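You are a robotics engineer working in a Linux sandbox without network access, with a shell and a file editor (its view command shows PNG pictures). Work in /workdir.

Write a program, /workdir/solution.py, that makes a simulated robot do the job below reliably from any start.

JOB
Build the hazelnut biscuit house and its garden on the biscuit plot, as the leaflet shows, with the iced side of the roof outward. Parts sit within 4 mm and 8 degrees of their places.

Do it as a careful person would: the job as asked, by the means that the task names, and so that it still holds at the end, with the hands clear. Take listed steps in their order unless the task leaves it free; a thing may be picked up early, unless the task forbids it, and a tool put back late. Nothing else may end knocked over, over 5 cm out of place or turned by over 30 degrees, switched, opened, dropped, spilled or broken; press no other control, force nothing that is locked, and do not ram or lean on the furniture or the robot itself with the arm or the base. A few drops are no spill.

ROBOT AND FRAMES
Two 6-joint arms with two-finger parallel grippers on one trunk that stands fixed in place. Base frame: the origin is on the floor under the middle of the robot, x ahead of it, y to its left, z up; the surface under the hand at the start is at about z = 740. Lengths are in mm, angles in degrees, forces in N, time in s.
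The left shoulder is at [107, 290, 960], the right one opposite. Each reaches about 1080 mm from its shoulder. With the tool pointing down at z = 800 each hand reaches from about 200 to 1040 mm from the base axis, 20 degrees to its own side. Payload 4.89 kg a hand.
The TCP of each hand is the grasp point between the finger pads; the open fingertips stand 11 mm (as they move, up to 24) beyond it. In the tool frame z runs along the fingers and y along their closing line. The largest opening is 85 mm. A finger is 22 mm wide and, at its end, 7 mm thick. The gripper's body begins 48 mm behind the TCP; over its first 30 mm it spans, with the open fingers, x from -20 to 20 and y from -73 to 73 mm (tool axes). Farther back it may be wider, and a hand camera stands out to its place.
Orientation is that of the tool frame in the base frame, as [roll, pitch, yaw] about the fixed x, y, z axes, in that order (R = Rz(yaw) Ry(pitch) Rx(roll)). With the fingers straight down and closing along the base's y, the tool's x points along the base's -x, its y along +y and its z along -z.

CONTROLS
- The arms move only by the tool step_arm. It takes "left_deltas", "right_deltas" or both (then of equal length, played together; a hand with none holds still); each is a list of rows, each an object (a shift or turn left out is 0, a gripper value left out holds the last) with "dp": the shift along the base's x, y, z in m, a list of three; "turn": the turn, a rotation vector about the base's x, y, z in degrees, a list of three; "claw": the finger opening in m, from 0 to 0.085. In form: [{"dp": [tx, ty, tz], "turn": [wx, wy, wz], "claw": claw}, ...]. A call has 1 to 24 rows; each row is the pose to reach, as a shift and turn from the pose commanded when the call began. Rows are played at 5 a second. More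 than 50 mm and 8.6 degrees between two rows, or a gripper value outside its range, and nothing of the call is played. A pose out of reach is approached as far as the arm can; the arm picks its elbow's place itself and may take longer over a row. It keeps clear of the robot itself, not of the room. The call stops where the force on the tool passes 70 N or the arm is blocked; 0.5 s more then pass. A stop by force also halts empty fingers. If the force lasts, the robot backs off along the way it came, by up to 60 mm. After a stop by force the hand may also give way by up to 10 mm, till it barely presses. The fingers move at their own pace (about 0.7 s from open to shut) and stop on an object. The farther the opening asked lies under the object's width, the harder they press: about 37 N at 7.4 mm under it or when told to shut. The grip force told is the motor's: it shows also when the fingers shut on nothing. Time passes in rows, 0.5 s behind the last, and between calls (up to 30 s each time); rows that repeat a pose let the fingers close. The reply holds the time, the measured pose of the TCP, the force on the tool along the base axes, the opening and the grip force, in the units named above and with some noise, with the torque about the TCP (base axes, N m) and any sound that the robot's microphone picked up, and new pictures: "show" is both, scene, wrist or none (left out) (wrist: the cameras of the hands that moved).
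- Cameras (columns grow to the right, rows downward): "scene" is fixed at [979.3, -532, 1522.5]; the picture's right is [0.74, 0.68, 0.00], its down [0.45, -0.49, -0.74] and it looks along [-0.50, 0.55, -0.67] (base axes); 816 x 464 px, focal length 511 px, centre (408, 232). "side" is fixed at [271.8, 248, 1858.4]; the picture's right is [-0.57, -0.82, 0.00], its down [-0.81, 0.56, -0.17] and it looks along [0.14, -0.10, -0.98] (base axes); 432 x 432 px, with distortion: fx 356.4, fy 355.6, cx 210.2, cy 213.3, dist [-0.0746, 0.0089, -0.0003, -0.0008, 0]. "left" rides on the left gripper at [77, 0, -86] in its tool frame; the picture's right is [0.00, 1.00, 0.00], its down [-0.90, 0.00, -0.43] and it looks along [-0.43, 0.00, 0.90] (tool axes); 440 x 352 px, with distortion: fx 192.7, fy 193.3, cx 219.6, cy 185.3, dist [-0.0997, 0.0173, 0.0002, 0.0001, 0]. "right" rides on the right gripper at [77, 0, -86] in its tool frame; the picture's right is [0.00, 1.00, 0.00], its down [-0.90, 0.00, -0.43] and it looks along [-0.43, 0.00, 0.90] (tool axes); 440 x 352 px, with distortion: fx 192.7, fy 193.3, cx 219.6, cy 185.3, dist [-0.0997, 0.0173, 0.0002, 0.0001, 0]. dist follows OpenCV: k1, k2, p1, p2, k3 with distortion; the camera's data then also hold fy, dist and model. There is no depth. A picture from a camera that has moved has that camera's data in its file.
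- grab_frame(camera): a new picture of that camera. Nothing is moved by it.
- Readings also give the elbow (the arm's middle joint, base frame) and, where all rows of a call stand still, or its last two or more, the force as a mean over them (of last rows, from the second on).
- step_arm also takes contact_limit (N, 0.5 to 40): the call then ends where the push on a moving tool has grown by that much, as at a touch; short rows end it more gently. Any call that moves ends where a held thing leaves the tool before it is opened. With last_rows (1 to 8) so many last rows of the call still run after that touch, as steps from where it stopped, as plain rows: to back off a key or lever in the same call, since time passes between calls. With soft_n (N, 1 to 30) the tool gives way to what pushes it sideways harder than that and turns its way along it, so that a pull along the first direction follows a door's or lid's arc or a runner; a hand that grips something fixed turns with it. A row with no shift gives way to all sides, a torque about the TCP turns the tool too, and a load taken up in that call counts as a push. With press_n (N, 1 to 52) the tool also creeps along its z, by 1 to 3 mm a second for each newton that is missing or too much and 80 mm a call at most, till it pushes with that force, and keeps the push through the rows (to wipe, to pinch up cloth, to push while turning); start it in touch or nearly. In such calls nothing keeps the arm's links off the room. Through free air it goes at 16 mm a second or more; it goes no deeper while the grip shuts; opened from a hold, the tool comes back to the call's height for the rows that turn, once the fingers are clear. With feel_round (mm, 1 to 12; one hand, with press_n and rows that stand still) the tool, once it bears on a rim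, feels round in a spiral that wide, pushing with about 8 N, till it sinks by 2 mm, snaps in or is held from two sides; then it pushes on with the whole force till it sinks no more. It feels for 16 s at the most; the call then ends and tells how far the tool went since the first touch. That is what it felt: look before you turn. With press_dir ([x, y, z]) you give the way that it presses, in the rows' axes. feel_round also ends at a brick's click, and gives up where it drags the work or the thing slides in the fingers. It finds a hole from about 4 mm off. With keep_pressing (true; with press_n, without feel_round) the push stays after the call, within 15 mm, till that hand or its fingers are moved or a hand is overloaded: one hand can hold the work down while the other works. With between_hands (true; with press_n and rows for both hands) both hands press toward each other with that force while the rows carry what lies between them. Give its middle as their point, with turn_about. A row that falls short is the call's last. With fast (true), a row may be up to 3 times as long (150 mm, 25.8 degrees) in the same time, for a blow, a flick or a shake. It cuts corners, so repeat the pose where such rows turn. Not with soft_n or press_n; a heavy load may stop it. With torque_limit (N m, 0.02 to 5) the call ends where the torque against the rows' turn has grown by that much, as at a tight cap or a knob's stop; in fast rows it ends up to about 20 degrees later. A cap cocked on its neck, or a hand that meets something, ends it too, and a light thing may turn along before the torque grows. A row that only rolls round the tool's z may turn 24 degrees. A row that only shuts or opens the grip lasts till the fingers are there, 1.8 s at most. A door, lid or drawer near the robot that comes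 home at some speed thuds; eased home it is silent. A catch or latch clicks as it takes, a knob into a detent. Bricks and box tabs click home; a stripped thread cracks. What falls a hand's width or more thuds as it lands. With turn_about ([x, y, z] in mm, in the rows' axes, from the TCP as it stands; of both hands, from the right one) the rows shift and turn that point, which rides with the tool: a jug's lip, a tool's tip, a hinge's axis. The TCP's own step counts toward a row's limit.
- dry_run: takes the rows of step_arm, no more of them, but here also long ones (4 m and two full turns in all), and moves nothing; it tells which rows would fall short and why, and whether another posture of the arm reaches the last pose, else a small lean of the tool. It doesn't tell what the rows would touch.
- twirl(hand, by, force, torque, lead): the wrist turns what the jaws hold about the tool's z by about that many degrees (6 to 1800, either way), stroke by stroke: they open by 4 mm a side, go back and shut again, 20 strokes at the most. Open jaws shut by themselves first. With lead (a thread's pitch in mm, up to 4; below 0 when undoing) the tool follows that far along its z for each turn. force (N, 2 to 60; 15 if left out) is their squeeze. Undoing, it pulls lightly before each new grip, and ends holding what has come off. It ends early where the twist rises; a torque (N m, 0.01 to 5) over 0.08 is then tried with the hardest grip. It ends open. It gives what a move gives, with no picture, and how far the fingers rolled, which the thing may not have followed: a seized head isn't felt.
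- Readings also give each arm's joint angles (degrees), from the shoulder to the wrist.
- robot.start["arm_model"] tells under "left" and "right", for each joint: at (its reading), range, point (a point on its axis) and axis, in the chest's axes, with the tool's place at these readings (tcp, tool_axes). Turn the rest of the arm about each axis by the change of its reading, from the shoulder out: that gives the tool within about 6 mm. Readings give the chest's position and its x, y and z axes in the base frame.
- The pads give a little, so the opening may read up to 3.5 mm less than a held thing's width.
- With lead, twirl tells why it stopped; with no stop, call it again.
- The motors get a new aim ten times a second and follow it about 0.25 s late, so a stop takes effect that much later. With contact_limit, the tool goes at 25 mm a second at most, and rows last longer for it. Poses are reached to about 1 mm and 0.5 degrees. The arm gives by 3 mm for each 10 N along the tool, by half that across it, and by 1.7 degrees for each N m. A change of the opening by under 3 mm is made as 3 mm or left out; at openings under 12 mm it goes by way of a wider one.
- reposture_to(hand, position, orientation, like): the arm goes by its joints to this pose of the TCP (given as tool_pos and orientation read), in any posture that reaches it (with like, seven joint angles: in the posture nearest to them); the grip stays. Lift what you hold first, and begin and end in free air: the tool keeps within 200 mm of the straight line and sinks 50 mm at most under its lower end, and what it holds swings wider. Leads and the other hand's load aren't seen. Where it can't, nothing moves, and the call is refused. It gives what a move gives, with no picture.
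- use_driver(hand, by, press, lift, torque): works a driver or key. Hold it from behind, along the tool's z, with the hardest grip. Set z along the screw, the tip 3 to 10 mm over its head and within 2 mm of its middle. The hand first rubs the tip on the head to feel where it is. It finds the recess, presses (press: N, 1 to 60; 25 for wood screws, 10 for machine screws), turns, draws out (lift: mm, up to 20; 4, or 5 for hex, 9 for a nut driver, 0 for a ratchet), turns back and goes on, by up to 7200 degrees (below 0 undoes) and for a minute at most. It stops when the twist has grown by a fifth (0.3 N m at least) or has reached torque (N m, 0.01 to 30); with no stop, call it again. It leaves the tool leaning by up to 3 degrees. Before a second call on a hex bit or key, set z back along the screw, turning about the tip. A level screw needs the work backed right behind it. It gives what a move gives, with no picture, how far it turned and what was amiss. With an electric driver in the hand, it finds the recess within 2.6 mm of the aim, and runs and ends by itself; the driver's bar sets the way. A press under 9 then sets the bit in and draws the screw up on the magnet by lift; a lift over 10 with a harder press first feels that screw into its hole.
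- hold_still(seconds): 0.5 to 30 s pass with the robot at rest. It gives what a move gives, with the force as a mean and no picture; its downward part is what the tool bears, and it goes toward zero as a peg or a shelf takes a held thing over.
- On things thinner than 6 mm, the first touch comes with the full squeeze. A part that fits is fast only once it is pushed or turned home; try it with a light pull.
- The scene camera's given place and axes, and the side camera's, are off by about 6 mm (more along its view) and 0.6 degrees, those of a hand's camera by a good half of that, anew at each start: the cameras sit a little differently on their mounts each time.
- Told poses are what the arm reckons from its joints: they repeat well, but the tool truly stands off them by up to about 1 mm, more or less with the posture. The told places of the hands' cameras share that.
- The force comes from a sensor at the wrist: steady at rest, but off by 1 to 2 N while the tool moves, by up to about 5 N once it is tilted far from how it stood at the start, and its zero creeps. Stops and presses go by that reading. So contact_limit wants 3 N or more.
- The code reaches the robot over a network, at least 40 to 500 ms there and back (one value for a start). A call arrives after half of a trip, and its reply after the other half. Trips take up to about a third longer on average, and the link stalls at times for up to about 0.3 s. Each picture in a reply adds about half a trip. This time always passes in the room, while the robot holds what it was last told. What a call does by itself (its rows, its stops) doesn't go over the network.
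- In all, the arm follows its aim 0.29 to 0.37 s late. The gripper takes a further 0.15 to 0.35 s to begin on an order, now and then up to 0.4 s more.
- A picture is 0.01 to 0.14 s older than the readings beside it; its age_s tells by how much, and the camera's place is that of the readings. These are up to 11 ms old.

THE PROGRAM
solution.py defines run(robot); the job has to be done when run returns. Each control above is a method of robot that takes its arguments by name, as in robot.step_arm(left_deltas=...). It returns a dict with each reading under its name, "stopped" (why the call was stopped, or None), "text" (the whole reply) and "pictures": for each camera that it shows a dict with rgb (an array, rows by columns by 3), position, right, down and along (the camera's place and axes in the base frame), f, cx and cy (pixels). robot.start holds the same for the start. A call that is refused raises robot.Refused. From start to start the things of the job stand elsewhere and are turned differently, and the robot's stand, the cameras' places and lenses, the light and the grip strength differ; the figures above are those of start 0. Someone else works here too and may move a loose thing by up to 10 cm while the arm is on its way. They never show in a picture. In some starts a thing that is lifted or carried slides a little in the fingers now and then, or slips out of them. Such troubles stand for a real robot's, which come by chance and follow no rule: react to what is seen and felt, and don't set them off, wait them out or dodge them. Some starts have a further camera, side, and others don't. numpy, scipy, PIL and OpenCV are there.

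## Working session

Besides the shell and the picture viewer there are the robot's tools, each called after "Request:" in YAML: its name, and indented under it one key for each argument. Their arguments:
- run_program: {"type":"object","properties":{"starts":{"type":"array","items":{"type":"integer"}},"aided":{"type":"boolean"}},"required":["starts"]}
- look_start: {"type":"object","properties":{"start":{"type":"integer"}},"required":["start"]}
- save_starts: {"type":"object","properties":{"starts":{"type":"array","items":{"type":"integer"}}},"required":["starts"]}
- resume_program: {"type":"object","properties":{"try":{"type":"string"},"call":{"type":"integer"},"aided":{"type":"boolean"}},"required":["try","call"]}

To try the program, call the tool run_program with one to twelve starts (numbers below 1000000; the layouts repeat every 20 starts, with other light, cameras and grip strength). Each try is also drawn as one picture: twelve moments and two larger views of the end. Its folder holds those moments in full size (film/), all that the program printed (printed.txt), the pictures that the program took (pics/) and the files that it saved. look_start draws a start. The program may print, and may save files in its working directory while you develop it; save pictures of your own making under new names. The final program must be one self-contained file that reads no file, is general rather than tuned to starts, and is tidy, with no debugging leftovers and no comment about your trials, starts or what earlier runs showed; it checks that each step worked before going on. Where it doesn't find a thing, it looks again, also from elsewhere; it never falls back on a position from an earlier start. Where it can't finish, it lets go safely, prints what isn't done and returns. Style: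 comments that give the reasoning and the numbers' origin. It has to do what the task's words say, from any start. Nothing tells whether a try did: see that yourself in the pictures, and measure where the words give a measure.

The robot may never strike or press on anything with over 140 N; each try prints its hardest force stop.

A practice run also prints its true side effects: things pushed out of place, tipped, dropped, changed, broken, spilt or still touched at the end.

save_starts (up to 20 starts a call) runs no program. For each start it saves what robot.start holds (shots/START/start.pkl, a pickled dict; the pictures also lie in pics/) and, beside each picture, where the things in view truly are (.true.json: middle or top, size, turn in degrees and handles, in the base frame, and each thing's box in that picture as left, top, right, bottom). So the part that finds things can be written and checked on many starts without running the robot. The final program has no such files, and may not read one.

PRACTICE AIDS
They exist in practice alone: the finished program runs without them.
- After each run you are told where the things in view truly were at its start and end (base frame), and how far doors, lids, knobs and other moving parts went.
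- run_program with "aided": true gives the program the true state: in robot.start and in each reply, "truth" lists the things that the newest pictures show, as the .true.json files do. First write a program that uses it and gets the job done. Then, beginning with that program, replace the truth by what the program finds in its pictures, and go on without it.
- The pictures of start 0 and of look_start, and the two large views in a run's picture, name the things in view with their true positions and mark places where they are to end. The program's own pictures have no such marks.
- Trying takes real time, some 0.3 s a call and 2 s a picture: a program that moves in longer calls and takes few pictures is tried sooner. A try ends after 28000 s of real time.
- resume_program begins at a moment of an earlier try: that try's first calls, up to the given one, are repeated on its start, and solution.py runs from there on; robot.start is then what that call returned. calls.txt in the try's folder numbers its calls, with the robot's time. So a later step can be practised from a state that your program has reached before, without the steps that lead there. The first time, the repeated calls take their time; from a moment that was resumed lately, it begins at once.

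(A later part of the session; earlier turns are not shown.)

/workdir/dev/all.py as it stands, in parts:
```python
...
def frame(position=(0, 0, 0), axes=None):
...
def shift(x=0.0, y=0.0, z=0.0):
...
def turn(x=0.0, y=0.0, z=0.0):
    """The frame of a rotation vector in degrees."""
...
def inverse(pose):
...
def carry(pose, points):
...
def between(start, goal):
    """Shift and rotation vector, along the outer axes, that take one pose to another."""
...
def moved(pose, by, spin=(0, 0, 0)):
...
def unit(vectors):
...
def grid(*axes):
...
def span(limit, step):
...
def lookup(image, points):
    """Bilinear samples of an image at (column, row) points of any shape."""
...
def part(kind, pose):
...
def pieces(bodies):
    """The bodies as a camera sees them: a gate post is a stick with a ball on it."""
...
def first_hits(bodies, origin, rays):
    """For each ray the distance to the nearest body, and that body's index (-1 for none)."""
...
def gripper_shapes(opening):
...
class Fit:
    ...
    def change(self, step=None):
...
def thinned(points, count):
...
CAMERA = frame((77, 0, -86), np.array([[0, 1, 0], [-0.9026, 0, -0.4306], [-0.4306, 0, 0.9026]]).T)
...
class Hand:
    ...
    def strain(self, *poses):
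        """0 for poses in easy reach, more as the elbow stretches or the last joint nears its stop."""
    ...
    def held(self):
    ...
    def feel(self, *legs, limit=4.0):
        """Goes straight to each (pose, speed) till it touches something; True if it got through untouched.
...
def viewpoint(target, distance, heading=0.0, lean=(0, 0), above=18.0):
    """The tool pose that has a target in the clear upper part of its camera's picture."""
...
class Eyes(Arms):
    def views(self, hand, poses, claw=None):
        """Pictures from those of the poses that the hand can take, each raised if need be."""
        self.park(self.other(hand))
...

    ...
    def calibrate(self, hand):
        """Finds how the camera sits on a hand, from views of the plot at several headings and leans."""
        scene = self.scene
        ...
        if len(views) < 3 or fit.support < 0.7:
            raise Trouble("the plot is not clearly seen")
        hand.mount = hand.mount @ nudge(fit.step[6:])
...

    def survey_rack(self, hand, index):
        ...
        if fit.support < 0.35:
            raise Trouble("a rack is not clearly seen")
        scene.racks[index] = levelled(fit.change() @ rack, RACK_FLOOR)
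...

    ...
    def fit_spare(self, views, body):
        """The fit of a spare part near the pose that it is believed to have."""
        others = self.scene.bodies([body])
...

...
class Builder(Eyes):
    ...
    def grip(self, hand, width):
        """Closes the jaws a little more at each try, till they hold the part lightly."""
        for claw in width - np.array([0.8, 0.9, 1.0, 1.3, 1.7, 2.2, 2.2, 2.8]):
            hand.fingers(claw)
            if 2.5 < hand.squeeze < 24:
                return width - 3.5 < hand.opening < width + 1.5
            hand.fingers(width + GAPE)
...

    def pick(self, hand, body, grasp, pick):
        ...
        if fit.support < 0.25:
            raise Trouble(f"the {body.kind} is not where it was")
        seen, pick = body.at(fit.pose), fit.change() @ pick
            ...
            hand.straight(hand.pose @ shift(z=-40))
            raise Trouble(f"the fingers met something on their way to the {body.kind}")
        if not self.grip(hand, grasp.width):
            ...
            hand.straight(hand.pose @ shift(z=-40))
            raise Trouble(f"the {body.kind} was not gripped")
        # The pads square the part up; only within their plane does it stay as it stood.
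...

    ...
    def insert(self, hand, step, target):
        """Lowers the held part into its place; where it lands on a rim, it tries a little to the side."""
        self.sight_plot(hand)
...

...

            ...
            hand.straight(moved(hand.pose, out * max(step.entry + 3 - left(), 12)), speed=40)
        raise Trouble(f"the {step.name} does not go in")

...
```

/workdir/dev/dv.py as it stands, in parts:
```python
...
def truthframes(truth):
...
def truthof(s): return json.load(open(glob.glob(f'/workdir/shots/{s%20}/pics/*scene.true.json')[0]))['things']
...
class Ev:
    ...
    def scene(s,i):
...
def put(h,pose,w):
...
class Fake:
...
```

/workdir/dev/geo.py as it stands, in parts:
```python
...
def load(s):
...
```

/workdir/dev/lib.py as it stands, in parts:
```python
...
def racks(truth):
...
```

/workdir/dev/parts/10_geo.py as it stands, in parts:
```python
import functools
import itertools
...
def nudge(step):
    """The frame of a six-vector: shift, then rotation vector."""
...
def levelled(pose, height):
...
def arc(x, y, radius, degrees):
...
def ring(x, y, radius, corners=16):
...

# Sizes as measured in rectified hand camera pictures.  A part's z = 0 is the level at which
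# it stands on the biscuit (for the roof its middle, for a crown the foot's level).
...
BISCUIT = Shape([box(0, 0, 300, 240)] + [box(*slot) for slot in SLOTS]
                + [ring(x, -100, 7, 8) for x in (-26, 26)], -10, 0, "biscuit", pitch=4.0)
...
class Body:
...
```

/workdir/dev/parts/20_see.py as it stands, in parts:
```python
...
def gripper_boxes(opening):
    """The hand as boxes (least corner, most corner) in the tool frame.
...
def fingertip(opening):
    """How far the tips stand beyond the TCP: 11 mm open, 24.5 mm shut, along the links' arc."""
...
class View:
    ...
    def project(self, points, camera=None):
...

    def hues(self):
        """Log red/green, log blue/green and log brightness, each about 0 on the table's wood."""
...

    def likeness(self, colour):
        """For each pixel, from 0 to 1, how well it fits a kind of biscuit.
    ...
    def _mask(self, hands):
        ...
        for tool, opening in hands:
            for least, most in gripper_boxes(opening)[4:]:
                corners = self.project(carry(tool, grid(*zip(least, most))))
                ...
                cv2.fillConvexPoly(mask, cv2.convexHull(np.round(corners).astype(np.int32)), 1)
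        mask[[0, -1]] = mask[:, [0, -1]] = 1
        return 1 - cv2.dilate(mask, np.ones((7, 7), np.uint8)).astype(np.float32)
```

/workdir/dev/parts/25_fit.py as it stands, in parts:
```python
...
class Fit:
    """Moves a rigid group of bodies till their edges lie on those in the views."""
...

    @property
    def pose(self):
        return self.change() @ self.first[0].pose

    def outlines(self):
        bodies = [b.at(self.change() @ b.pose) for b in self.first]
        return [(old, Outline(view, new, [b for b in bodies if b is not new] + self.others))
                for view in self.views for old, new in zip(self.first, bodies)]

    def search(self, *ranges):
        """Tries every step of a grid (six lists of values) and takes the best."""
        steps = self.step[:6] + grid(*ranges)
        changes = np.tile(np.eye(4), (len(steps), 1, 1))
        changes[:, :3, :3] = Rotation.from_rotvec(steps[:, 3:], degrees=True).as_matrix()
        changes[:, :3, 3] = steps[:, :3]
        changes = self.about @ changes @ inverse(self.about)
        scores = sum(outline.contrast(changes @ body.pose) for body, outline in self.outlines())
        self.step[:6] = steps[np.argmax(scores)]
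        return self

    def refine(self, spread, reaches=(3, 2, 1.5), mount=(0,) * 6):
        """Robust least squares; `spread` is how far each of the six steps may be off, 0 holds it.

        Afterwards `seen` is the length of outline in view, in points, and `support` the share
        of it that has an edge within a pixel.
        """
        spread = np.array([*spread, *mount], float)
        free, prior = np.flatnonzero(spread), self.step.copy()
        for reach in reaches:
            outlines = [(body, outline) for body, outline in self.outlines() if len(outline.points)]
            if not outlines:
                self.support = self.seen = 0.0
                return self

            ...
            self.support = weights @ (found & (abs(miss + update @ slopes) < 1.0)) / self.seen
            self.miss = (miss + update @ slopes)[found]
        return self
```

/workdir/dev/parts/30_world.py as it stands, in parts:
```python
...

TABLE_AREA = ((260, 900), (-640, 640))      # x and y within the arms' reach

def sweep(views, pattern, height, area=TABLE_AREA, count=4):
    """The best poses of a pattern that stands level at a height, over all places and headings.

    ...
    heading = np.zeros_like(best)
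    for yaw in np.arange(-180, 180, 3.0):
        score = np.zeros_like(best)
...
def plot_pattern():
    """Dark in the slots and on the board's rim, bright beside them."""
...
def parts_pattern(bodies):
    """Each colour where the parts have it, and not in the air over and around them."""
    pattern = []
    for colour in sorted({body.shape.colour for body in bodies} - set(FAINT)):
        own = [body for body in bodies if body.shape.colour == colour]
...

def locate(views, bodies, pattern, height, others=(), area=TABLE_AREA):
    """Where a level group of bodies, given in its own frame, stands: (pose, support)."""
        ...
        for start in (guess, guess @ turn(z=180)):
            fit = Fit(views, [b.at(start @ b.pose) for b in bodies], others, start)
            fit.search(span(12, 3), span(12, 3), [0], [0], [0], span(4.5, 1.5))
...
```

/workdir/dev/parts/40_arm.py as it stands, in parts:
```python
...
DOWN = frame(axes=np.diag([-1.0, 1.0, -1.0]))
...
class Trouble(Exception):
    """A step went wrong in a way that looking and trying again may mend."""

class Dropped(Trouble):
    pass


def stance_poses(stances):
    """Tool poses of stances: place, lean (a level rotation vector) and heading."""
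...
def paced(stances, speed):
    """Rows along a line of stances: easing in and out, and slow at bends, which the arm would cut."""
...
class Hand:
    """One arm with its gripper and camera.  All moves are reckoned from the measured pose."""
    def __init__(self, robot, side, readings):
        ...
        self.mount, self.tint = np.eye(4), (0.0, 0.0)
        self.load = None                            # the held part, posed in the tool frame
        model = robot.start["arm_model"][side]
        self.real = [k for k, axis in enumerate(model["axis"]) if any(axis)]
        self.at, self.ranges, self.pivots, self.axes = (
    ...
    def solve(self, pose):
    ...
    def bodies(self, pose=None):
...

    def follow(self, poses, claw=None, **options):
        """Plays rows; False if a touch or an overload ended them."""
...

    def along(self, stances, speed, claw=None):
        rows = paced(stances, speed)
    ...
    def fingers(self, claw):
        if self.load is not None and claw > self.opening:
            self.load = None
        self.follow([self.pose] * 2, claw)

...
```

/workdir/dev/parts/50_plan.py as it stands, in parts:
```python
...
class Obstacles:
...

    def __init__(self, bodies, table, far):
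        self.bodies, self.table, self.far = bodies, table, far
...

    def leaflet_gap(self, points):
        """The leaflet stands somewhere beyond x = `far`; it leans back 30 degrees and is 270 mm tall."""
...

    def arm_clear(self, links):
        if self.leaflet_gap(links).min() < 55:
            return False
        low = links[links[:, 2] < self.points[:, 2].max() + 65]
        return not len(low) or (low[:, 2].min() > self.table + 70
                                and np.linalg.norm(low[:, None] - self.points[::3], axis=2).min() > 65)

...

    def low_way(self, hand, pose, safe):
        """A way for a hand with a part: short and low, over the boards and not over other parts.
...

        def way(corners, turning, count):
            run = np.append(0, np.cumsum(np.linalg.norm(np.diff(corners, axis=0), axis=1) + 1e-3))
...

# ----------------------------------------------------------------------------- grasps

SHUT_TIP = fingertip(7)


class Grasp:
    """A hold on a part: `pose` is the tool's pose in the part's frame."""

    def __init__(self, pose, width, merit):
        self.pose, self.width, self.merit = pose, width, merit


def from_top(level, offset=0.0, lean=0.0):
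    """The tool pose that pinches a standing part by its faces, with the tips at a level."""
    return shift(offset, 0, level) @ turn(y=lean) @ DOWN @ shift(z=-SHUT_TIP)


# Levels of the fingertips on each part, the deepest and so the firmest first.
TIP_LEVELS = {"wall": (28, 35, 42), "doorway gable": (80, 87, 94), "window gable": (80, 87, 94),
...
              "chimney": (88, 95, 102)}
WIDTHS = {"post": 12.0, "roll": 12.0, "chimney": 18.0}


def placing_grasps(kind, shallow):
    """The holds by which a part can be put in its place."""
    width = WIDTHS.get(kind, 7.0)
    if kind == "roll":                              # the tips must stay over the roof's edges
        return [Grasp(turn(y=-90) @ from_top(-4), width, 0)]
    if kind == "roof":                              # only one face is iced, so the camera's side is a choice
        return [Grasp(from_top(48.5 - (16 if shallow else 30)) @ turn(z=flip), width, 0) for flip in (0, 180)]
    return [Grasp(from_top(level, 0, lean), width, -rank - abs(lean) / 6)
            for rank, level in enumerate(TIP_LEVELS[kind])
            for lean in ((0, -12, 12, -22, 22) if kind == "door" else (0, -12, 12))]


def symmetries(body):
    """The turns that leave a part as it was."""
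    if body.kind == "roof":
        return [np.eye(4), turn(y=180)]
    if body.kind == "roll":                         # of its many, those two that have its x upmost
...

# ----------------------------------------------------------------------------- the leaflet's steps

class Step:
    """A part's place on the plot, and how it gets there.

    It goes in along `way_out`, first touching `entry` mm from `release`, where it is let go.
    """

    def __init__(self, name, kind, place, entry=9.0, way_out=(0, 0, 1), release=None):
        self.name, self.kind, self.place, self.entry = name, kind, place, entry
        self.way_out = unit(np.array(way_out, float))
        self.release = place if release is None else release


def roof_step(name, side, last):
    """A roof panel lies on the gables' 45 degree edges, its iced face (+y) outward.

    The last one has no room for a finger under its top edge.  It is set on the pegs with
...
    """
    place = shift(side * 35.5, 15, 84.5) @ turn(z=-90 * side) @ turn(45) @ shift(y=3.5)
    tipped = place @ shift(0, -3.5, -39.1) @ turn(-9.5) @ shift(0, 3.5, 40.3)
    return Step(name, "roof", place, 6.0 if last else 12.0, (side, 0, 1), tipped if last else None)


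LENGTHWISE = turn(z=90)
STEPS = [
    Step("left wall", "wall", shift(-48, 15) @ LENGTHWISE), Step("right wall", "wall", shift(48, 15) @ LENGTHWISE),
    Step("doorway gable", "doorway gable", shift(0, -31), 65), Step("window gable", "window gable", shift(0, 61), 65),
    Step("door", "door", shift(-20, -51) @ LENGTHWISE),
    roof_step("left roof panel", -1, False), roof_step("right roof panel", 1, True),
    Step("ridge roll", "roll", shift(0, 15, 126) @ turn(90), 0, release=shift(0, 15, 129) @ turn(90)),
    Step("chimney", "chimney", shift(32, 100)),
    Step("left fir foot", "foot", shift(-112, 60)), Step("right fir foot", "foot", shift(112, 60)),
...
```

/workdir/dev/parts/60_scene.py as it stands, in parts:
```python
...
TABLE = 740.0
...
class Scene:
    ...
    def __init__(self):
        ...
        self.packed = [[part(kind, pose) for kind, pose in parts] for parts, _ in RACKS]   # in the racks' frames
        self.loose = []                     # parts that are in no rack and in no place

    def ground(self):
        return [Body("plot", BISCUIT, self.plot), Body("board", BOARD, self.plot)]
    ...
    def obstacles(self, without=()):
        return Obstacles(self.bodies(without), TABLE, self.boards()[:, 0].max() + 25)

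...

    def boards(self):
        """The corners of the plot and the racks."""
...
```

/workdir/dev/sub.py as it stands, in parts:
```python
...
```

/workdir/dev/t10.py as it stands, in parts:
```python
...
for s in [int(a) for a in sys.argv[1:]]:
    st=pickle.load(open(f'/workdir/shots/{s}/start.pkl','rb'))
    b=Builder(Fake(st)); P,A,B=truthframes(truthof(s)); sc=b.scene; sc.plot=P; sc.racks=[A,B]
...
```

```bash
cd /workdir/dev; cat > t.py <<'E'
from sub import *
# ---- view: tracing known bodies
sub('20_see.py','    def hues(self):','''    def trace(self, bodies):
        """For every second pixel, the distance to the body that it should show and that body's index."""
        rows, columns = (np.arange(0, size, 2) for size in self.clear.shape)
        pixels = np.ascontiguousarray(grid(rows, columns)[:, None, ::-1])
        lens = np.array([[self.focal[0], 0, self.middle[0]], [0, self.focal[1], self.middle[1]], [0, 0, 1]])
        flat = cv2.undistortPoints(pixels, lens, self.distortion)[:, 0]
        rays = unit(np.c_[flat, np.ones(len(flat))]) @ self.pose[:3, :3].T
        return (a.reshape(len(rows), -1) for a in first_hits(bodies, self.pose[:3, 3], rays))

    def hues(self):''')
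cut('20_see.py','            for least, most in gripper_boxes(opening)[4:]:','        mask[[0, -1]]','''            for least, most in np.delete(gripper_boxes(opening), [1, 2, 3], 0):     # those lie behind the camera
                corners = self.project(carry(tool, grid(*zip(least, most))))
                cv2.fillConvexPoly(mask, cv2.convexHull(np.round(corners).astype(np.int32)), 1)
''')
sub('25_fit.py','''            self.miss = (miss + update @ slopes)[found]
''','')
# ---- hand
sub('40_arm.py','''class Dropped(Trouble):
    pass
''','''class Astray(Trouble):
    """A part is no longer where it was believed to be; `body` is that belief."""

    def __init__(self, why, body):
        super().__init__(why)
        self.body = body
''')
cut('40_arm.py','    def follow(','    def along(','''    @property
    def depth(self):
        """How far the held part reaches up between the fingers."""
        points = carry(self.load.pose, self.load.shape.points)
        return fingertip(self.opening) - points[abs(points[:, 0]) < 14, 2].min(initial=TIP_LIMIT)

    def rows(self, poses, claw=None):
        steps = [between(self.pose, pose) for pose in poses]
        grip = {} if claw is None else {"claw": min(float(claw), 85.0) / 1000}
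        return {self.side + "_deltas": [{"dp": (by / 1000).tolist(), "turn": spin.tolist(), **grip}
                                        for by, spin in steps]}

    def gets_through(self, poses):
        """Whether the robot would take these poses without meeting itself."""
        poses = [poses[round(k)] for k in np.linspace(0, len(poses) - 1, min(len(poses), 24))]
        return "fall short" not in self.robot.dry_run(**self.rows(poses))["text"]

    def follow(self, poses, claw=None, **options):
        """Plays rows; False if a touch or an overload ended them."""
        for first in range(0, len(poses), 24):
            try:
                self.readings.update(self.robot.step_arm(**self.rows(poses[first:first + 24], claw), **options))
            except self.robot.Refused as refusal:
                raise Trouble(f"a move was refused ({refusal})") from refusal
            stopped = self.readings["stopped"]
            if self.load is not None and ("left the tool" in str(stopped) or self.squeeze < 0.6):
                body, self.load = self.held, None
                raise Astray(f"the {body.kind} slipped out of the fingers", body)
            if stopped:
                return False
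        return True

''')
sub('40_arm.py','.min(initial=TIP_LIMIT)','.min(initial=20.0)')
sub('40_arm.py','''        self.load = None                            # the held part, posed in the tool frame
''','''        self.load = None                            # the held part, posed in the tool frame
        self.home = None                            # the pose at which it was gripped
''')
sub('40_arm.py','''        if self.load is not None and claw > self.opening:
            self.load = None
''','''        self.load = None
''')
# ---- obstacles
cut('50_plan.py','    def low_way(','        def way(corners','''    def hazards(self):
        """For each place, how bad it is if a part falls there: among others, or near the table's edge."""
        inside = np.zeros((400, 600), np.uint8)
        cv2.fillConvexPoly(inside, cv2.convexHull(np.c_[self.cells(self.boards)[::-1]].astype(np.int32)), 1)
        edge = np.exp(-cv2.distanceTransform(inside, cv2.DIST_L2, 3) * self.CELL / 25)
        return 2.0 * (self.heights(24) > self.table + 32) + 4 * edge

    def low_way(self, hand, pose):
        """A way for a hand with a part: short and low, over the boards and not over other parts.

        A part that slips then only topples where it can be picked up again.  It goes just so
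        high that it leaves the fingers before it lands, lest it be dragged along.
        """
        start, goal = hand.stance(), hand.stance(pose)
        own = thinned(carry(hand.load.pose, hand.load.shape.points), 150)
        cloud = np.vstack([own + (0, 0, max(hand.depth - 10, 3)), gripper_points(hand.opening)])
        heights, hazard = self.heights(8), self.hazards()

''')
cut('50_plan.py','    def __init__(self, bodies, table, far):','    def leaflet_gap','''    def __init__(self, bodies, table, boards):
        self.bodies, self.table, self.boards = bodies, table, boards
        self.far = boards[:, 0].max() + 25
        self.points = np.vstack([carry(b.pose, b.shape.points) for b in bodies])

''')
sub('60_scene.py','self.boards()[:, 0].max() + 25)','self.boards())')
sub('50_plan.py','''    def arm_clear(self, links):
        if self.leaflet_gap(links).min() < 55:
''','''    def arm_clear(self, links):
        # A wall may stand 150 mm to the side of the racks.
        wrist = links[-8:, 1]
        if (self.leaflet_gap(links).min() < 55 or wrist.max() > self.boards[:, 1].max() + 120
                or wrist.min() < self.boards[:, 1].min() - 160):
''')
cut('50_plan.py','# ----------------------------------------------------------------------------- grasps','# ----------------------------------------------------------------------------- the leaflet','''# ----------------------------------------------------------------------------- grasps

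SHUT_TIP = fingertip(7)
GAPE = 14.0                                 # how much wider than a part the jaws come down on it
RODS = {"post": 12.0, "roll": 12.0, "chimney": 18.0}


class Grasp:
    """A hold on a part: `pose` is the tool's pose in the part's frame, `approach` its way in, in the tool's."""

    def __init__(self, pose, width, merit, gape=GAPE, approach=(0, 0, 1)):
        self.pose, self.width, self.merit, self.approach = pose, width, merit, np.array(approach, float)
        self.open = min(width + gape, 85.0)

    def turned(self, turning):
        return Grasp(turning @ self.pose, self.width, self.merit, self.open - self.width, self.approach)

    def backed(self, tool, by):
        return tool @ shift(*(-by * self.approach))

    def stand_off(self, kind):
        """How far back along the approach the open fingers are clear of the part."""
        points = carry(inverse(self.pose), SHAPES[kind].points)
        corners = grid([-11, 11], [0], [fingertip(self.width)])
        return (corners @ self.approach).max() - (points[abs(points[:, 0]) < 45] @ self.approach).min() + 8


def from_top(level, offset=0.0, lean=0.0):
    """The tool pose that pinches a standing part by its faces, with the tips at a level."""
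    return shift(offset, 0, level) @ turn(y=lean) @ DOWN @ shift(z=-SHUT_TIP)


# Levels of the fingertips on each part, the deepest and so the firmest first.
TIP_LEVELS = {"wall": (28, 35, 42), "doorway gable": (80, 87, 94), "window gable": (80, 87, 94),
              "door": (12, 19, 26), "foot": (8, 15), "crown": (49, 52), "fence": (6, 12), "post": (12, 20, 28),
              "chimney": (88, 95, 102)}


def placing_grasps(step):
    """The holds by which a part can be put in its place."""
    kind, width = step.kind, RODS.get(step.kind, 7.0)
    if kind == "roll":                              # the tips must stay over the roof's edges
        return [Grasp(turn(y=-90) @ from_top(-4, offset) @ turn(z=flip), width, -abs(offset) / 8)
                for offset in (0, -18, 18, -36, 36) for flip in (0, 180)]
    if kind == "roof":                              # only one face is iced, so the camera's side is a choice
        return [Grasp(from_top(48.5 - (30 if step.release is step.place else 16)) @ turn(z=flip), width, 0)
                for flip in (0, 180)]
    return [Grasp(from_top(level, offset, lean), width, -rank - abs(lean) / 6 - abs(offset) / 8)
            for rank, level in enumerate(TIP_LEVELS[kind])
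            for offset in ((0, -18, 18) if kind == "wall" else (0,))
            for lean in ((0, -12, 12, -22, 22) if kind == "door" else (0, -12, 12))]


# Opposite edges, as (x, z, x, z), by which a part that lies flat can be pinched, then how much
# wider the jaws may open there and how they may tilt.  Gables and roofs are wider than the jaws:
# they are taken with a finger in the doorway, or with its corner in the window or the peg holes.
TILTS = (0, -30, 30)
EDGE_PAIRS = {
    "wall": [(17, -9, 17, 65, 11, TILTS), (46, 0, 46, 65, GAPE, TILTS)],
    "doorway gable": [(14, 16, 64, 16, 12, TILTS)],
    "window gable": [(0, 0, 0, 54.5, 8, TILTS[1:])],
    "roof": [(-41.6, 0, 41.6, 0, 1.8, TILTS[1:])],
    "door": [(-14, z, 14, z, GAPE, TILTS) for z in (8, 18)],
    "foot": [(-26, 1.5, 26, 1.5, GAPE, TILTS)],
    "crown": [(-26, 1.5, 26, 1.5, GAPE, TILTS)],
    "fence": [(-30, 12, 30, 12, GAPE, TILTS), (19, -9, 19, 32, GAPE, TILTS)],
    "post": [(-6, z, 6, z, GAPE, TILTS) for z in (2, -3)],
    "roll": [(-6, z, 6, z, GAPE, TILTS) for z in (-50, 50)],
    "chimney": [(-9, z, 9, z, GAPE, TILTS) for z in (56, 35, 5)]}


@functools.lru_cache(None)
def rescue_grasps(kind):
    """Holds on a fallen part, from which the other hand can take it over."""
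    thickness, grasps = RODS.get(kind, 7.0), []
    for x1, z1, x2, z2, gape, tilts in EDGE_PAIRS[kind]:
        a, b = np.array([x1, 0, z1], float), np.array([x2, 0, z2], float)
        width = np.linalg.norm(b - a)
        for face, camera, tilt, spare in itertools.product((1, -1), (1, -1), tilts, (1, -2)):
            if spare < 0 and 0 not in tilts:
                continue
            y, z = camera * unit(b - a), np.array([0, -face, 0.0])
            level = frame((a + b) / 2 + z * (thickness / 2 - spare), np.c_[np.cross(y, z), y, z])
            # Tilted by 30 degrees, a finger dips in with a corner 5.5 mm under its tip's middle, 6 mm aside.
            tips = level @ shift(tilt / 5, 0, -5.5 * bool(tilt)) @ turn(y=tilt)
            grasps.append(Grasp(tips @ shift(z=-fingertip(width)), width, -abs(tilt) / 15 - spare / 3, gape,
                                turn(y=tilt)[2, :3]))
    flat = grid(span(70, 2), [0], span(130, 2))
    flat = flat[SHAPES[kind].distance(flat) < 0]
    for angle, offset, depth in itertools.product(range(0, 360, 15), (0, -15, 15, -30, 30), (24, 14)):
        base = frame(flat.mean(0)) @ turn(y=angle)
        x, _, z = carry(inverse(base), flat).T
        z = z[abs(x - offset) < 11]
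        if len(z) and 4 * np.sum(z > z.max() - depth) > 150:            # square millimetres between the pads
            grasps += [Grasp(base @ from_top(z.max() - depth, offset) @ turn(z=flip), thickness,
                             depth / 10 - abs(offset) / 12 - 2) for flip in (0, 180)]
    return grasps


def symmetries(body):
    """The turns that leave a part as it was."""
    if body.kind == "roof":
        return [np.eye(4), turn(y=180)]
    if body.kind == "roll":
        return [turn(z=angle) @ flip for angle in range(0, 360, 90) for flip in (np.eye(4), turn(180))]
    return [turn(z=angle) for angle in range(0, 360, {"post": 45, "chimney": 90}.get(body.kind, 180))]


''')
cut('50_plan.py','class Step:','LENGTHWISE','''class Step:
    """A part's place on the plot, and how it gets there.

    It goes in along `way_out`, first touching `entry` mm from `release`, where it is let go.
    """

    def __init__(self, name, kind, place, entry=9.0, way_out=(0, 0, 1), release=None):
        self.name, self.kind, self.place, self.entry = name, kind, place, entry
        self.way_out = unit(np.array(way_out, float))
        self.release = place if release is None else release
        self.slack = 4.5 if kind == "roof" else 7.0         # how far the jaws open to let go

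    def after(self, built):
        """The step as it has to be done once these others are built.

        The second roof panel has no room for a finger under its top edge.  It is set on the pegs
        with that edge 15 mm up (9.5 degrees about the gables' eave corners) and then let down.
        """
        if self.kind != "roof" or not any(step.kind == "roof" for step in built):
            return self
        tipped = self.place @ shift(0, -3.5, -39.1) @ turn(-9.5) @ shift(0, 3.5, 40.3)
        return Step(self.name, self.kind, self.place, 6.0, self.way_out, tipped)


def roof_step(name, side):
    """A roof panel lies on the gables' 45 degree edges, its iced face (+y) outward."""
    place = shift(side * 35.5, 15, 84.5) @ turn(z=-90 * side) @ turn(45) @ shift(y=3.5)
    return Step(name, "roof", place, 12.0, (side, 0, 1))


''')
sub('50_plan.py','roof_step("left roof panel", -1, False), roof_step("right roof panel", 1, True)','roof_step("left roof panel", -1), roof_step("right roof panel", 1)')
sub('60_scene.py','''        self.loose = []                     # parts that are in no rack and in no place
''','''        self.loose = []                     # parts that are in no rack and in no place
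        self.lost = []                      # parts to be searched for, as they were last believed to be
''')
E
python3 t.py; sed -i 's/WIDTHS/RODS/g' parts/*.py
cat > parts/65_search.py <<'E'

# ----------------------------------------------------------------------------- searching for a fallen part

class Votes:
    """What the views say, for each cell of the space about a place, on whether a part is there.

    A view votes for a cell that it sees in the part's colour, and more strongly against one
    that it sees in another.  It abstains where a known thing hides the cell or has that colour.
    """

    CELL = 2.0

    def __init__(self, views, kind, known, place, reach):
        colour, known = SHAPES[kind].colour, pieces(known)
        axes = [place[0] + span(reach, self.CELL), place[1] + span(reach, self.CELL),
                TABLE + np.arange(-3, 190, self.CELL)]
        self.cells, self.size = grid(*axes).astype(np.float32), np.array([len(axis) for axis in axes])
        alike = np.array([body.shape.colour == colour for body in known] + [False])
        total, voters = np.zeros((2, len(self.cells)), np.float32)
        for view in views:
            depth, index = view.trace(known)
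            like = view.likeness(colour)
            if kind == "post":
                like = np.maximum(like, view.likeness(BALL.colour))
            expected = cv2.resize(cv2.dilate(alike[index].astype(np.float32), np.ones((3, 3))), like.shape[::-1])
            vote = np.clip(4 * like - 2, -2, 1 - expected) * view.clear
            pixels = view.project(self.cells)
            nearer = (np.linalg.norm(self.cells - view.pose[:3, 3], axis=1)
                      < lookup(np.minimum(depth, 1e4).astype(np.float32), pixels / 2) + 1)
            total += nearer * lookup(vote.astype(np.float32), pixels)
            voters += nearer * lookup(view.clear, pixels)
        self.votes = total / np.maximum(voters, 2.5)
        self.votes[self.cells[:, 2] < TABLE] = -2
        for body in known:
            near = np.flatnonzero((abs(self.cells - body.centre) < body.shape.radius).all(1) & (self.votes > -1))
            self.votes[near[body.distance(self.cells[near]) < -1]] = -2

    def at(self, points):
        index = np.clip(np.round((points - self.cells[0]) / self.CELL).astype(int), 0, self.size - 1)
        return self.votes[(index[..., 0] * self.size[1] + index[..., 1]) * self.size[2] + index[..., 2]]

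    def guesses(self, kind, count=5):
        """Poses that put a part in the cells voted for, and its surroundings not, the best first.

        A crowd of random poses, most of them flat, is thinned out while each is jiggled ever less.
        """
        shape, random = SHAPES[kind], np.random.default_rng(0)
        flat = grid(span(78, 2), [0], span(134, 2))
        distance = shape.distance(flat)
        middle = flat[distance < 0].mean(0)
        inside = thinned(flat[distance < -1], 90) - middle
        outside = thinned(flat[(distance > 3) & (distance < 8)], 70) - middle

        def scores(places, spins):
            axes = np.swapaxes(spins.as_matrix(), 1, 2)
            return (self.at(inside @ axes + places[:, None]).mean(1)
                    - np.maximum(self.at(outside @ axes + places[:, None]), 0).mean(1))

        seeds = np.argsort(-self.votes)[:max(np.sum(self.votes > 0.4), 500)]
        total = 40000
        angles = random.uniform(0, 360, (total, 3))
        level = random.random(total) < 0.6
        angles[level, 0] = 90 * random.choice([-1, 1], level.sum()) + random.normal(0, 8, level.sum())
        angles[level, 1] = random.normal(0, 8, level.sum())
        spins = Rotation.from_euler("xyz", angles, degrees=True)
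        places = self.cells[random.choice(seeds, total)] - spins.apply(random.choice(inside, total))
        score = scores(places, spins)
        for crowd, size in zip(np.geomspace(4000, 300, 70).astype(int), np.geomspace(8, 0.8, 70)):
            keep = np.argsort(-score)[:crowd]
            places, spins, score = places[keep], spins[keep], score[keep]
            steps = random.normal(0, size, (crowd, 6)) * (random.random((crowd, 6)) < 0.5)
            new_places = places + steps[:, :3]
            new_spins = spins * Rotation.from_rotvec(steps[:, 3:] / (0.7 * shape.radius))
            new_score = scores(new_places, new_spins)
            better = new_score > score
            places = np.where(better[:, None], new_places, places)
            spins = Rotation.from_quat(np.where(better[:, None], new_spins.as_quat(), spins.as_quat()))
            score = np.maximum(score, new_score)
        guesses = []
        for k in np.argsort(-score):
            body = part(kind, frame(places[k], spins[k].as_matrix()) @ shift(*-middle))
            if all(other.distance(carry(body.pose, shape.points)).max() > 6 for other, _ in guesses):
                guesses.append((body, score[k]))
        return guesses[:count]


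def match(views, body, known):
    """Fits a part that may lie anyhow."""
    round_about_z = body.kind in ("post", "roll")
    return Fit(views, [body], known).refine((4, 4, 4, 6, 6, 0 if round_about_z else 6), (4, 3, 2, 1.5))


def worth(fit):
    """The length of outline that has an edge, less half of that which has none."""
    return fit.seen * (1.5 * fit.support - 0.5)


def search(views, kind, known, place, reach, hints=()):
    """The best fit of a part within reach of a place."""
    guesses = [body for body, _ in Votes(views, kind, known, place, reach).guesses(kind)]
    best = max((match(views, body, known) for body in [*hints, *guesses]), key=worth)
    centre = frame(SHAPES[kind].centre)
    flips = [part(kind, best.pose @ centre @ turn(*spin) @ inverse(centre)) for spin in ((180, 0, 0), (0, 180, 0))]
    return max([best] + [match(views, body, known) for body in flips], key=worth)


def settled(body, obstacles):
    """A fallen part let down onto what lies under it: the boards' heights are known better than seen."""
    if body.kind in ("post", "roll"):               # of its many poses, the one with y upmost
        up = body.pose[2, :3]
        body = body.at(body.pose @ turn(z=np.degrees(np.arctan2(-up[0], up[1]))))
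    points = carry(body.pose, np.vstack([body.shape.points, body.shape.core]))
    need = obstacles.heights(0)[obstacles.cells(points)] - points[:, 2]
    arms, need = (points - body.centre)[abs(need) < 6], need[abs(need) < 6]
    if not len(need):
        return body
    tilts = grid(span(4, 0.25), span(4, 0.25))
    rise = (need - np.radians(tilts) @ np.array([arms[:, 1], -arms[:, 0]])).max(1)
    best = np.argmin(rise + 0.1 * np.linalg.norm(tilts, axis=1))
    if abs(rise[best]) > 3.5 or np.ptp(points[:, 2]) > 45:
        return body
    return body.at(moved(frame(body.centre), (0, 0, rise[best]), (*tilts[best], 0)) @ shift(*-body.centre) @ body.pose)

E
cat > parts/70_move.py <<'E'

# ----------------------------------------------------------------------------- both arms together

LINK_RADIUS = 55.0


class Arms:
    def __init__(self, robot):
        readings = dict(robot.start)
        self.robot, self.scene = robot, Scene()
        self.hands = [Hand(robot, side, readings) for side in ("right", "left")]

    def other(self, hand):
        return self.hands[hand is self.hands[0]]

    def way(self, hand, pose, claw=None):
        """A way for an empty hand over all that stands on the table; None if the other one is in it."""
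        other, opening = self.other(hand), max(hand.opening, claw or 0)
        way = self.scene.obstacles().free_way(hand.stance(), hand.stance(pose), opening)
        if other.load is not None:
            poses, near = paced(way, 100), self.scene.among(other.bodies())
            least = min(8.0, near.clearance(hand.pose, opening) - 1)
            if min(near.clearance(pose, opening) for pose in poses) < least or not hand.gets_through(poses):
                return None
        return way

    def travel(self, hand, pose, claw=None):
        way = self.way(hand, pose, claw)
        if way is None:
            raise Trouble("one arm is in the other's way")
        hand.along(way, 200, claw)

    def park(self, hand):
        pose = stance_poses([350, 430 * hand.sign, TABLE + 360, 0, 0, 0])[0]
        if hand.load is None and np.linalg.norm(between(hand.pose, pose)[0]) > 20:
            self.travel(hand, pose, 85)

    def bring(self, hand, pose):
        self.park(self.other(hand))
        hand.along(self.scene.obstacles().low_way(hand, pose), 120)

    def back_off(self, hand):
        """Draws an empty hand back along its fingers and up, away from whatever lies about them."""
        if hand.pose[2, 3] < TABLE + 220:
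            back = hand.pose @ shift(z=-45)
            hand.straight(*(pose for pose in (back, moved(back, (0, 0, 40))) if hand.solve(pose) is not None), speed=60)

    def usable(self, hand, pose, opening, obstacles, gap):
        joints = hand.solve(pose)
        return (joints is not None and obstacles.clearance(pose, opening) >= gap
                and obstacles.arm_clear(hand.links(joints)))

    def apart(self, hand, pose, other_pose):
        """The least gap that two tool poses leave between an arm and the other arm or its gripper."""
        joints = hand.solve(pose), self.other(hand).solve(other_pose)
        if joints[0] is None or joints[1] is None:
            return -1.0
        links = hand.links(joints[0]), self.other(hand).links(joints[1])
        grippers = [carry(tool, gripper_points(40)[::5]) for tool in (pose, other_pose)]
        return min(cdist(*links).min() - LINK_RADIUS, cdist(links[0], grippers[1]).min(),
                   cdist(links[1], grippers[0]).min()) - LINK_RADIUS

E
python3 - <<'E'
from sub import *
sub('60_scene.py','''        return Obstacles(self.bodies(without), TABLE, self.boards())
''','''        return self.among(self.bodies(without))

    def among(self, bodies):
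        return Obstacles(bodies, TABLE, self.boards())
''')
E
```

```text
(no output)
```

```bash
cd /workdir/dev; grep -ho "stopped in row [0-9]* ([a-z]* hand): [^\[]*" ../runs/01*/log.txt | sed 's/row [0-9]*/row/' | sort | uniq -c | cut -c1-200; cat > t.py <<'E'
from sub import *
sub('50_plan.py','''from_top(-4, offset) @ turn(z=flip), width, -abs(offset) / 8)
                for offset in (0, -18, 18, -36, 36) for flip in (0, 180)]''','''from_top(-4, offset), width, -abs(offset) / 8) for offset in (0, -18, 18, -36, 36)]''')
# locate near an old pose
cut('30_world.py','TABLE_AREA =','    """The best poses','''def sweep(views, pattern, height, area, headings, count=4):
''')
sub('30_world.py','for yaw in np.arange(-180, 180, 3.0):','for yaw in headings:')
sub('30_world.py','''    pattern = []
''','''    pattern, bodies = [], pieces(bodies)
''')
cut('30_world.py','def locate(','            fit = Fit(views','''def locate(views, bodies, pattern, height, near=None):
    """Where a level group of bodies, given in its own frame, stands: (pose, support)."""
    if near is None:                                # all that the arms reach
        area, headings, flips = ((260, 900), (-640, 640)), span(180, 3), (0, 180)
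    else:
        area, flips = [(c - 130, c + 130) for c in near[:2, 3]], (0,)
        headings = np.degrees(np.arctan2(near[1, 0], near[0, 0])) + span(45, 3)
    results = []
    for guess in sweep(views, pattern, height, area, headings):
        for start in (guess @ turn(z=flip) for flip in flips):
''')
sub('30_world.py','for b in bodies], others, start)','for b in bodies], about=start)')
sub('60_scene.py','''    def boards(self):''','''    def mislay(self, body):
        self.take(body)
        self.lost.append(body)

    def boards(self):''')
sub('50_plan.py','''def roof_step(''','''def sits(body, place):
    """Whether a part is at its place; the job allows 4 mm and 8 degrees."""
    _, face, axis = (body.pose[:3, :3] * place[:3, :3]).sum(0)
    face = 1.0 if body.kind in RODS else face if body.kind == "roof" else abs(face)
    axis = abs(axis) if body.kind in ("roof", "roll", "chimney") else axis
    return (min(face, axis) > np.cos(np.radians(7.5))
            and np.linalg.norm(body.centre - carry(place, body.shape.centre)) < 3.7)


def roof_step(''')
E
python3 t.py
cat > parts/75_look.py <<'E'

# ----------------------------------------------------------------------------- looking

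class Eyes(Arms):
    def views(self, hand, poses, claw=None):
        """Pictures from those of the poses that the hand can take, each raised if need be."""
        self.park(self.other(hand))
        obstacles, views = self.scene.obstacles(), []
        for pose in poses:
            for raised in (moved(pose, (0, 0, lift)) for lift in (0, 15, 30, 50, 80)):
                if self.usable(hand, raised, claw or hand.opening, obstacles, 12):
                    way = self.way(hand, raised, claw)
                    if way is not None:
                        hand.along(way, 200, claw)
                        views.append(hand.view())
                        break
        return views

    def look_about(self, target, distance, lean, bearing=0):
        """Pictures of a place from above and from four sides, by the hand that has more of them in reach."""
        obstacles, poses = self.scene.obstacles(), {hand: [] for hand in self.hands}
        for hand, spin in itertools.product(self.hands, [(0, 0)] + arc(0, 0, lean, bearing + np.arange(0, 360, 90))):
            options = (viewpoint(target, distance + more, heading, share * np.array(spin))
                       for share, more in ((1, 0), (1, 60), (0.6, 30)) for heading in (0, -50, 50, -100, 100))
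            poses[hand] += itertools.islice(
                (pose for pose in options if self.usable(hand, pose, 85, obstacles, 19) and hand.strain(pose) < 4), 1)
        hand = max(self.hands, key=lambda hand: len(poses[hand]) + hand.sign * target[1] / 1000)
        return self.views(hand, poses[hand], 85)

    def close_views(self, hand, tool, claw):
        """Pictures from either side of a tool pose, and from further spots till there are two."""
        side = 1 if carry(inverse(tool), hand.pose[:3, 3])[1] > 0 else -1
        views = []
        for x, y, z in ((-35, 45, -60), (-35, -45, -60), (-35, 0, -70), (-35, 90, -80), (-35, -90, -80), (0, 0, -120)):
            if len(views) < 2:
                views += self.views(hand, [tool @ shift(x, side * y, z)], claw)
        return views

    def survey(self):
        """Finds the plot and the racks, first in the start's pictures, then in others from high up."""
        scene = self.scene
        views = [hand.view(self.robot.start["pictures"][hand.side]) for hand in self.hands]
        for ahead, bearing in ((520, 0), (680, 35), (None, -35)):
            scene.plot, _ = locate(views, [Body("plot", BISCUIT, np.eye(4))], plot_pattern(), PLOT_TOP)
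            scene.racks = [locate(views, parts, parts_pattern(parts), RACK_FLOOR)[0] for parts in scene.packed]
            try:
                for index in (1, 0):
                    self.calibrate(self.hands[index])
                    self.survey_rack(index, bearing)
                return
            except Trouble as trouble:
                if ahead is None:
                    raise
                print(f"Looking again: {trouble}.")
            views = [view for hand in self.hands for view in self.views(
                hand, stance_poses([(ahead, hand.sign * y, TABLE + 350, 0, 0, 0) for y in (70, 330)]), 85)]

    def calibrate(self, hand):
        """Finds how the camera sits on a hand, from views of the plot at several headings and leans."""
        scene = self.scene
        poses = [viewpoint(scene.plot[:3, 3], *pose) for pose in (
            (270, -90, (0, 0)), (260, -45, (-20, 0)), (260, 0, (0, -20)), (210, 0, (0, 0)),
            (260, 45, (20, 0)), (270, 90, (0, 0)))]
        views = self.views(hand, poses)
        plot = scene.ground()[:1]
        fit = Fit(views, plot, scene.bodies(plot), scene.plot)
        fit.refine((9, 9, 0, 0, 0, 5), (8, 5, 3, 2, 1.5), mount=(4, 4, 4, 0.6, 0.6, 0.6))
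        if len(views) < 3 or fit.support < 0.7:
            raise Trouble("the plot is not clearly seen")
        hand.mount = hand.mount @ nudge(fit.step[6:])
        scene.plot = levelled(fit.pose, PLOT_TOP)

    def fit_rack(self, views, index):
        scene = self.scene
        stock = scene.stock(index)
        fit = Fit(views, stock, scene.bodies(stock), scene.racks[index])
        return fit.search(span(12, 2), span(12, 2), [0], [0], [0], span(3, 1)).refine((3, 3, 1.5, 0, 0, 1))

    def survey_rack(self, index, bearing):
        """Measures a rack with the hand on its side, and sees which way the roof panels face."""
        scene = self.scene
        rack = scene.racks[index]
        across = (turn(z=bearing) @ rack)[:2, 1]
        views = self.views(self.hands[index], [viewpoint(carry(rack, (0, 0, 40)), 250, 0, lean * across)
                                               for lean in (-26, 26)])
        fit = self.fit_rack(views, index) if views else None
        if fit is None or fit.support < 0.35:
            raise Trouble("a rack is not clearly seen")
        scene.racks[index] = levelled(fit.change() @ rack, RACK_FLOOR)
        for entry, roof in zip(scene.packed[index], scene.stock(index)):
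            if roof.kind == "roof" and icing(views, roof, scene.bodies([roof])) < 0:
                entry.pose = entry.pose @ turn(z=180)

    def rack_has_moved(self, index):
        """Seeks a rack round its place, since someone may have shifted it."""
        scene, old = self.scene, self.scene.racks[index]
        views = self.look_about(old[:3, 3], 300, 25)
        pattern = parts_pattern(scene.packed[index])
        if not views or not pattern:
            return False
        before = self.fit_rack(views, index)
        scene.racks[index], _ = locate(views, scene.packed[index], pattern, RACK_FLOOR, old)
        after = self.fit_rack(views, index)
        if after.support > max(before.support + 0.15, 0.5):
            scene.racks[index] = levelled(after.change() @ scene.racks[index], RACK_FLOOR)
        else:
            scene.racks[index] = levelled(before.change() @ old, RACK_FLOOR) if before.support > 0.5 else old
        return np.linalg.norm((scene.racks[index] - old)[:3, 3]) > 3

    def sight_plot(self, views, screens=()):
        """Takes the plot's pose as these views have it, since the arms' reckonings differ by a millimetre or two."""
        scene = self.scene
        plot = scene.ground()[:1]
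        fit = Fit(views, plot, scene.bodies(plot) + list(screens), scene.plot)
        fit.refine((3, 3, 1, 0.15, 0.15, 1), (5, 3, 2, 1.5))
        if fit.seen > 40 and fit.support >= 0.5:
            scene.plot = levelled(fit.pose, PLOT_TOP)
        return fit.seen <= 40 or fit.support >= 0.5

    def seek_plot(self):
        scene = self.scene
        for distance, bearing in ((300, 0), (370, 45)):
            old, views = scene.plot, self.look_about(scene.plot[:3, 3], distance, 22, bearing)
            if self.sight_plot(views):
                return
            scene.plot, _ = locate(views, [Body("plot", BISCUIT, np.eye(4))], plot_pattern(), PLOT_TOP, old)
            if self.sight_plot(views):
                return
            scene.plot = old
        raise Trouble("the plot is not found")

    def fit_spare(self, views, body, screens=()):
        """The fit of a spare part near the pose that it is believed to have."""
        others = self.scene.bodies([body]) + list(screens)
        if self.scene.rack_of(body)[0] is None:
            fit = Fit(views, [body], others)
            fit.search(span(9, 1.5), span(1.5, 1.5), span(9, 1.5), span(8, 8), span(4, 4), [0])
            return fit.refine((3, 3, 3, 4, 4, 0 if body.kind in ("post", "roll") else 4))
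        if body.kind == "roll":
            fit = Fit(views, [body], others)
            return fit.search(span(4, 1), span(4, 1), span(6, 2), [0], [0], [0]).refine((1.5, 1.5, 3, 1, 1, 0))
        fit = Fit(views, [body], others, body.pose @ shift(z=np.min(body.shape.points[:, 2])))
        if body.kind in RODS:
            return fit.search(span(5, 1), span(5, 1), [0], [0], [0], [0]).refine((2, 2, 1, 1, 1, 1))
        # A panel stands upright between its rails or leans on one of them.
        fit.search(span(6, 1), span(4, 1), [0], [-16, -13, -10, 0, 10, 13, 16], [0], [0])
        return fit.refine((3, 2, 1, 3 if fit.step[3] else 0.5, 0.5, 0.7))

    def review(self, views, newest=None):
        """Counts those built parts as lost that the views do not show at their places."""
        scene = self.scene
        for step, body in zip(list(scene.built), scene.house()):
            fit = Fit(views, [body], scene.bodies([body]))
            if step is newest:                      # it may have stuck on its way in
                out = step.way_out @ step.place[:3, :3] * (step.entry + 1.5)
                fit.search(*(np.linspace(0, far, int(abs(far) / 1.5) + 1) for far in out), [0], [0], [0])
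            fit.refine((2, 2, 2, 2, 2, 0 if body.kind in ("post", "roll") else 2))
            if step is newest:
                amiss = fit.seen < 15 or fit.support < 0.45 or not sits(body.at(fit.pose), body.pose)
            else:
                amiss = fit.seen > 40 and fit.support < 0.25
            if amiss:
                print(f"The {step.name} is not seen at its place.")
                del scene.built[step]
                scene.lost.append(body)

    def find(self, body, rounds):
        """Searches for a lost part round its last place, and at later rounds further off."""
        scene = self.scene
        places = [body.centre[:2]] + [body.centre[:2] + offset for offset in ring(0, 0, 230, 6)] * (rounds > 0)
        for place in places:
            views = self.look_about((*place, PLOT_TOP), 270, 30, 45 * rounds)
            if len(views) < 3:
                continue
            self.sight_plot(views)
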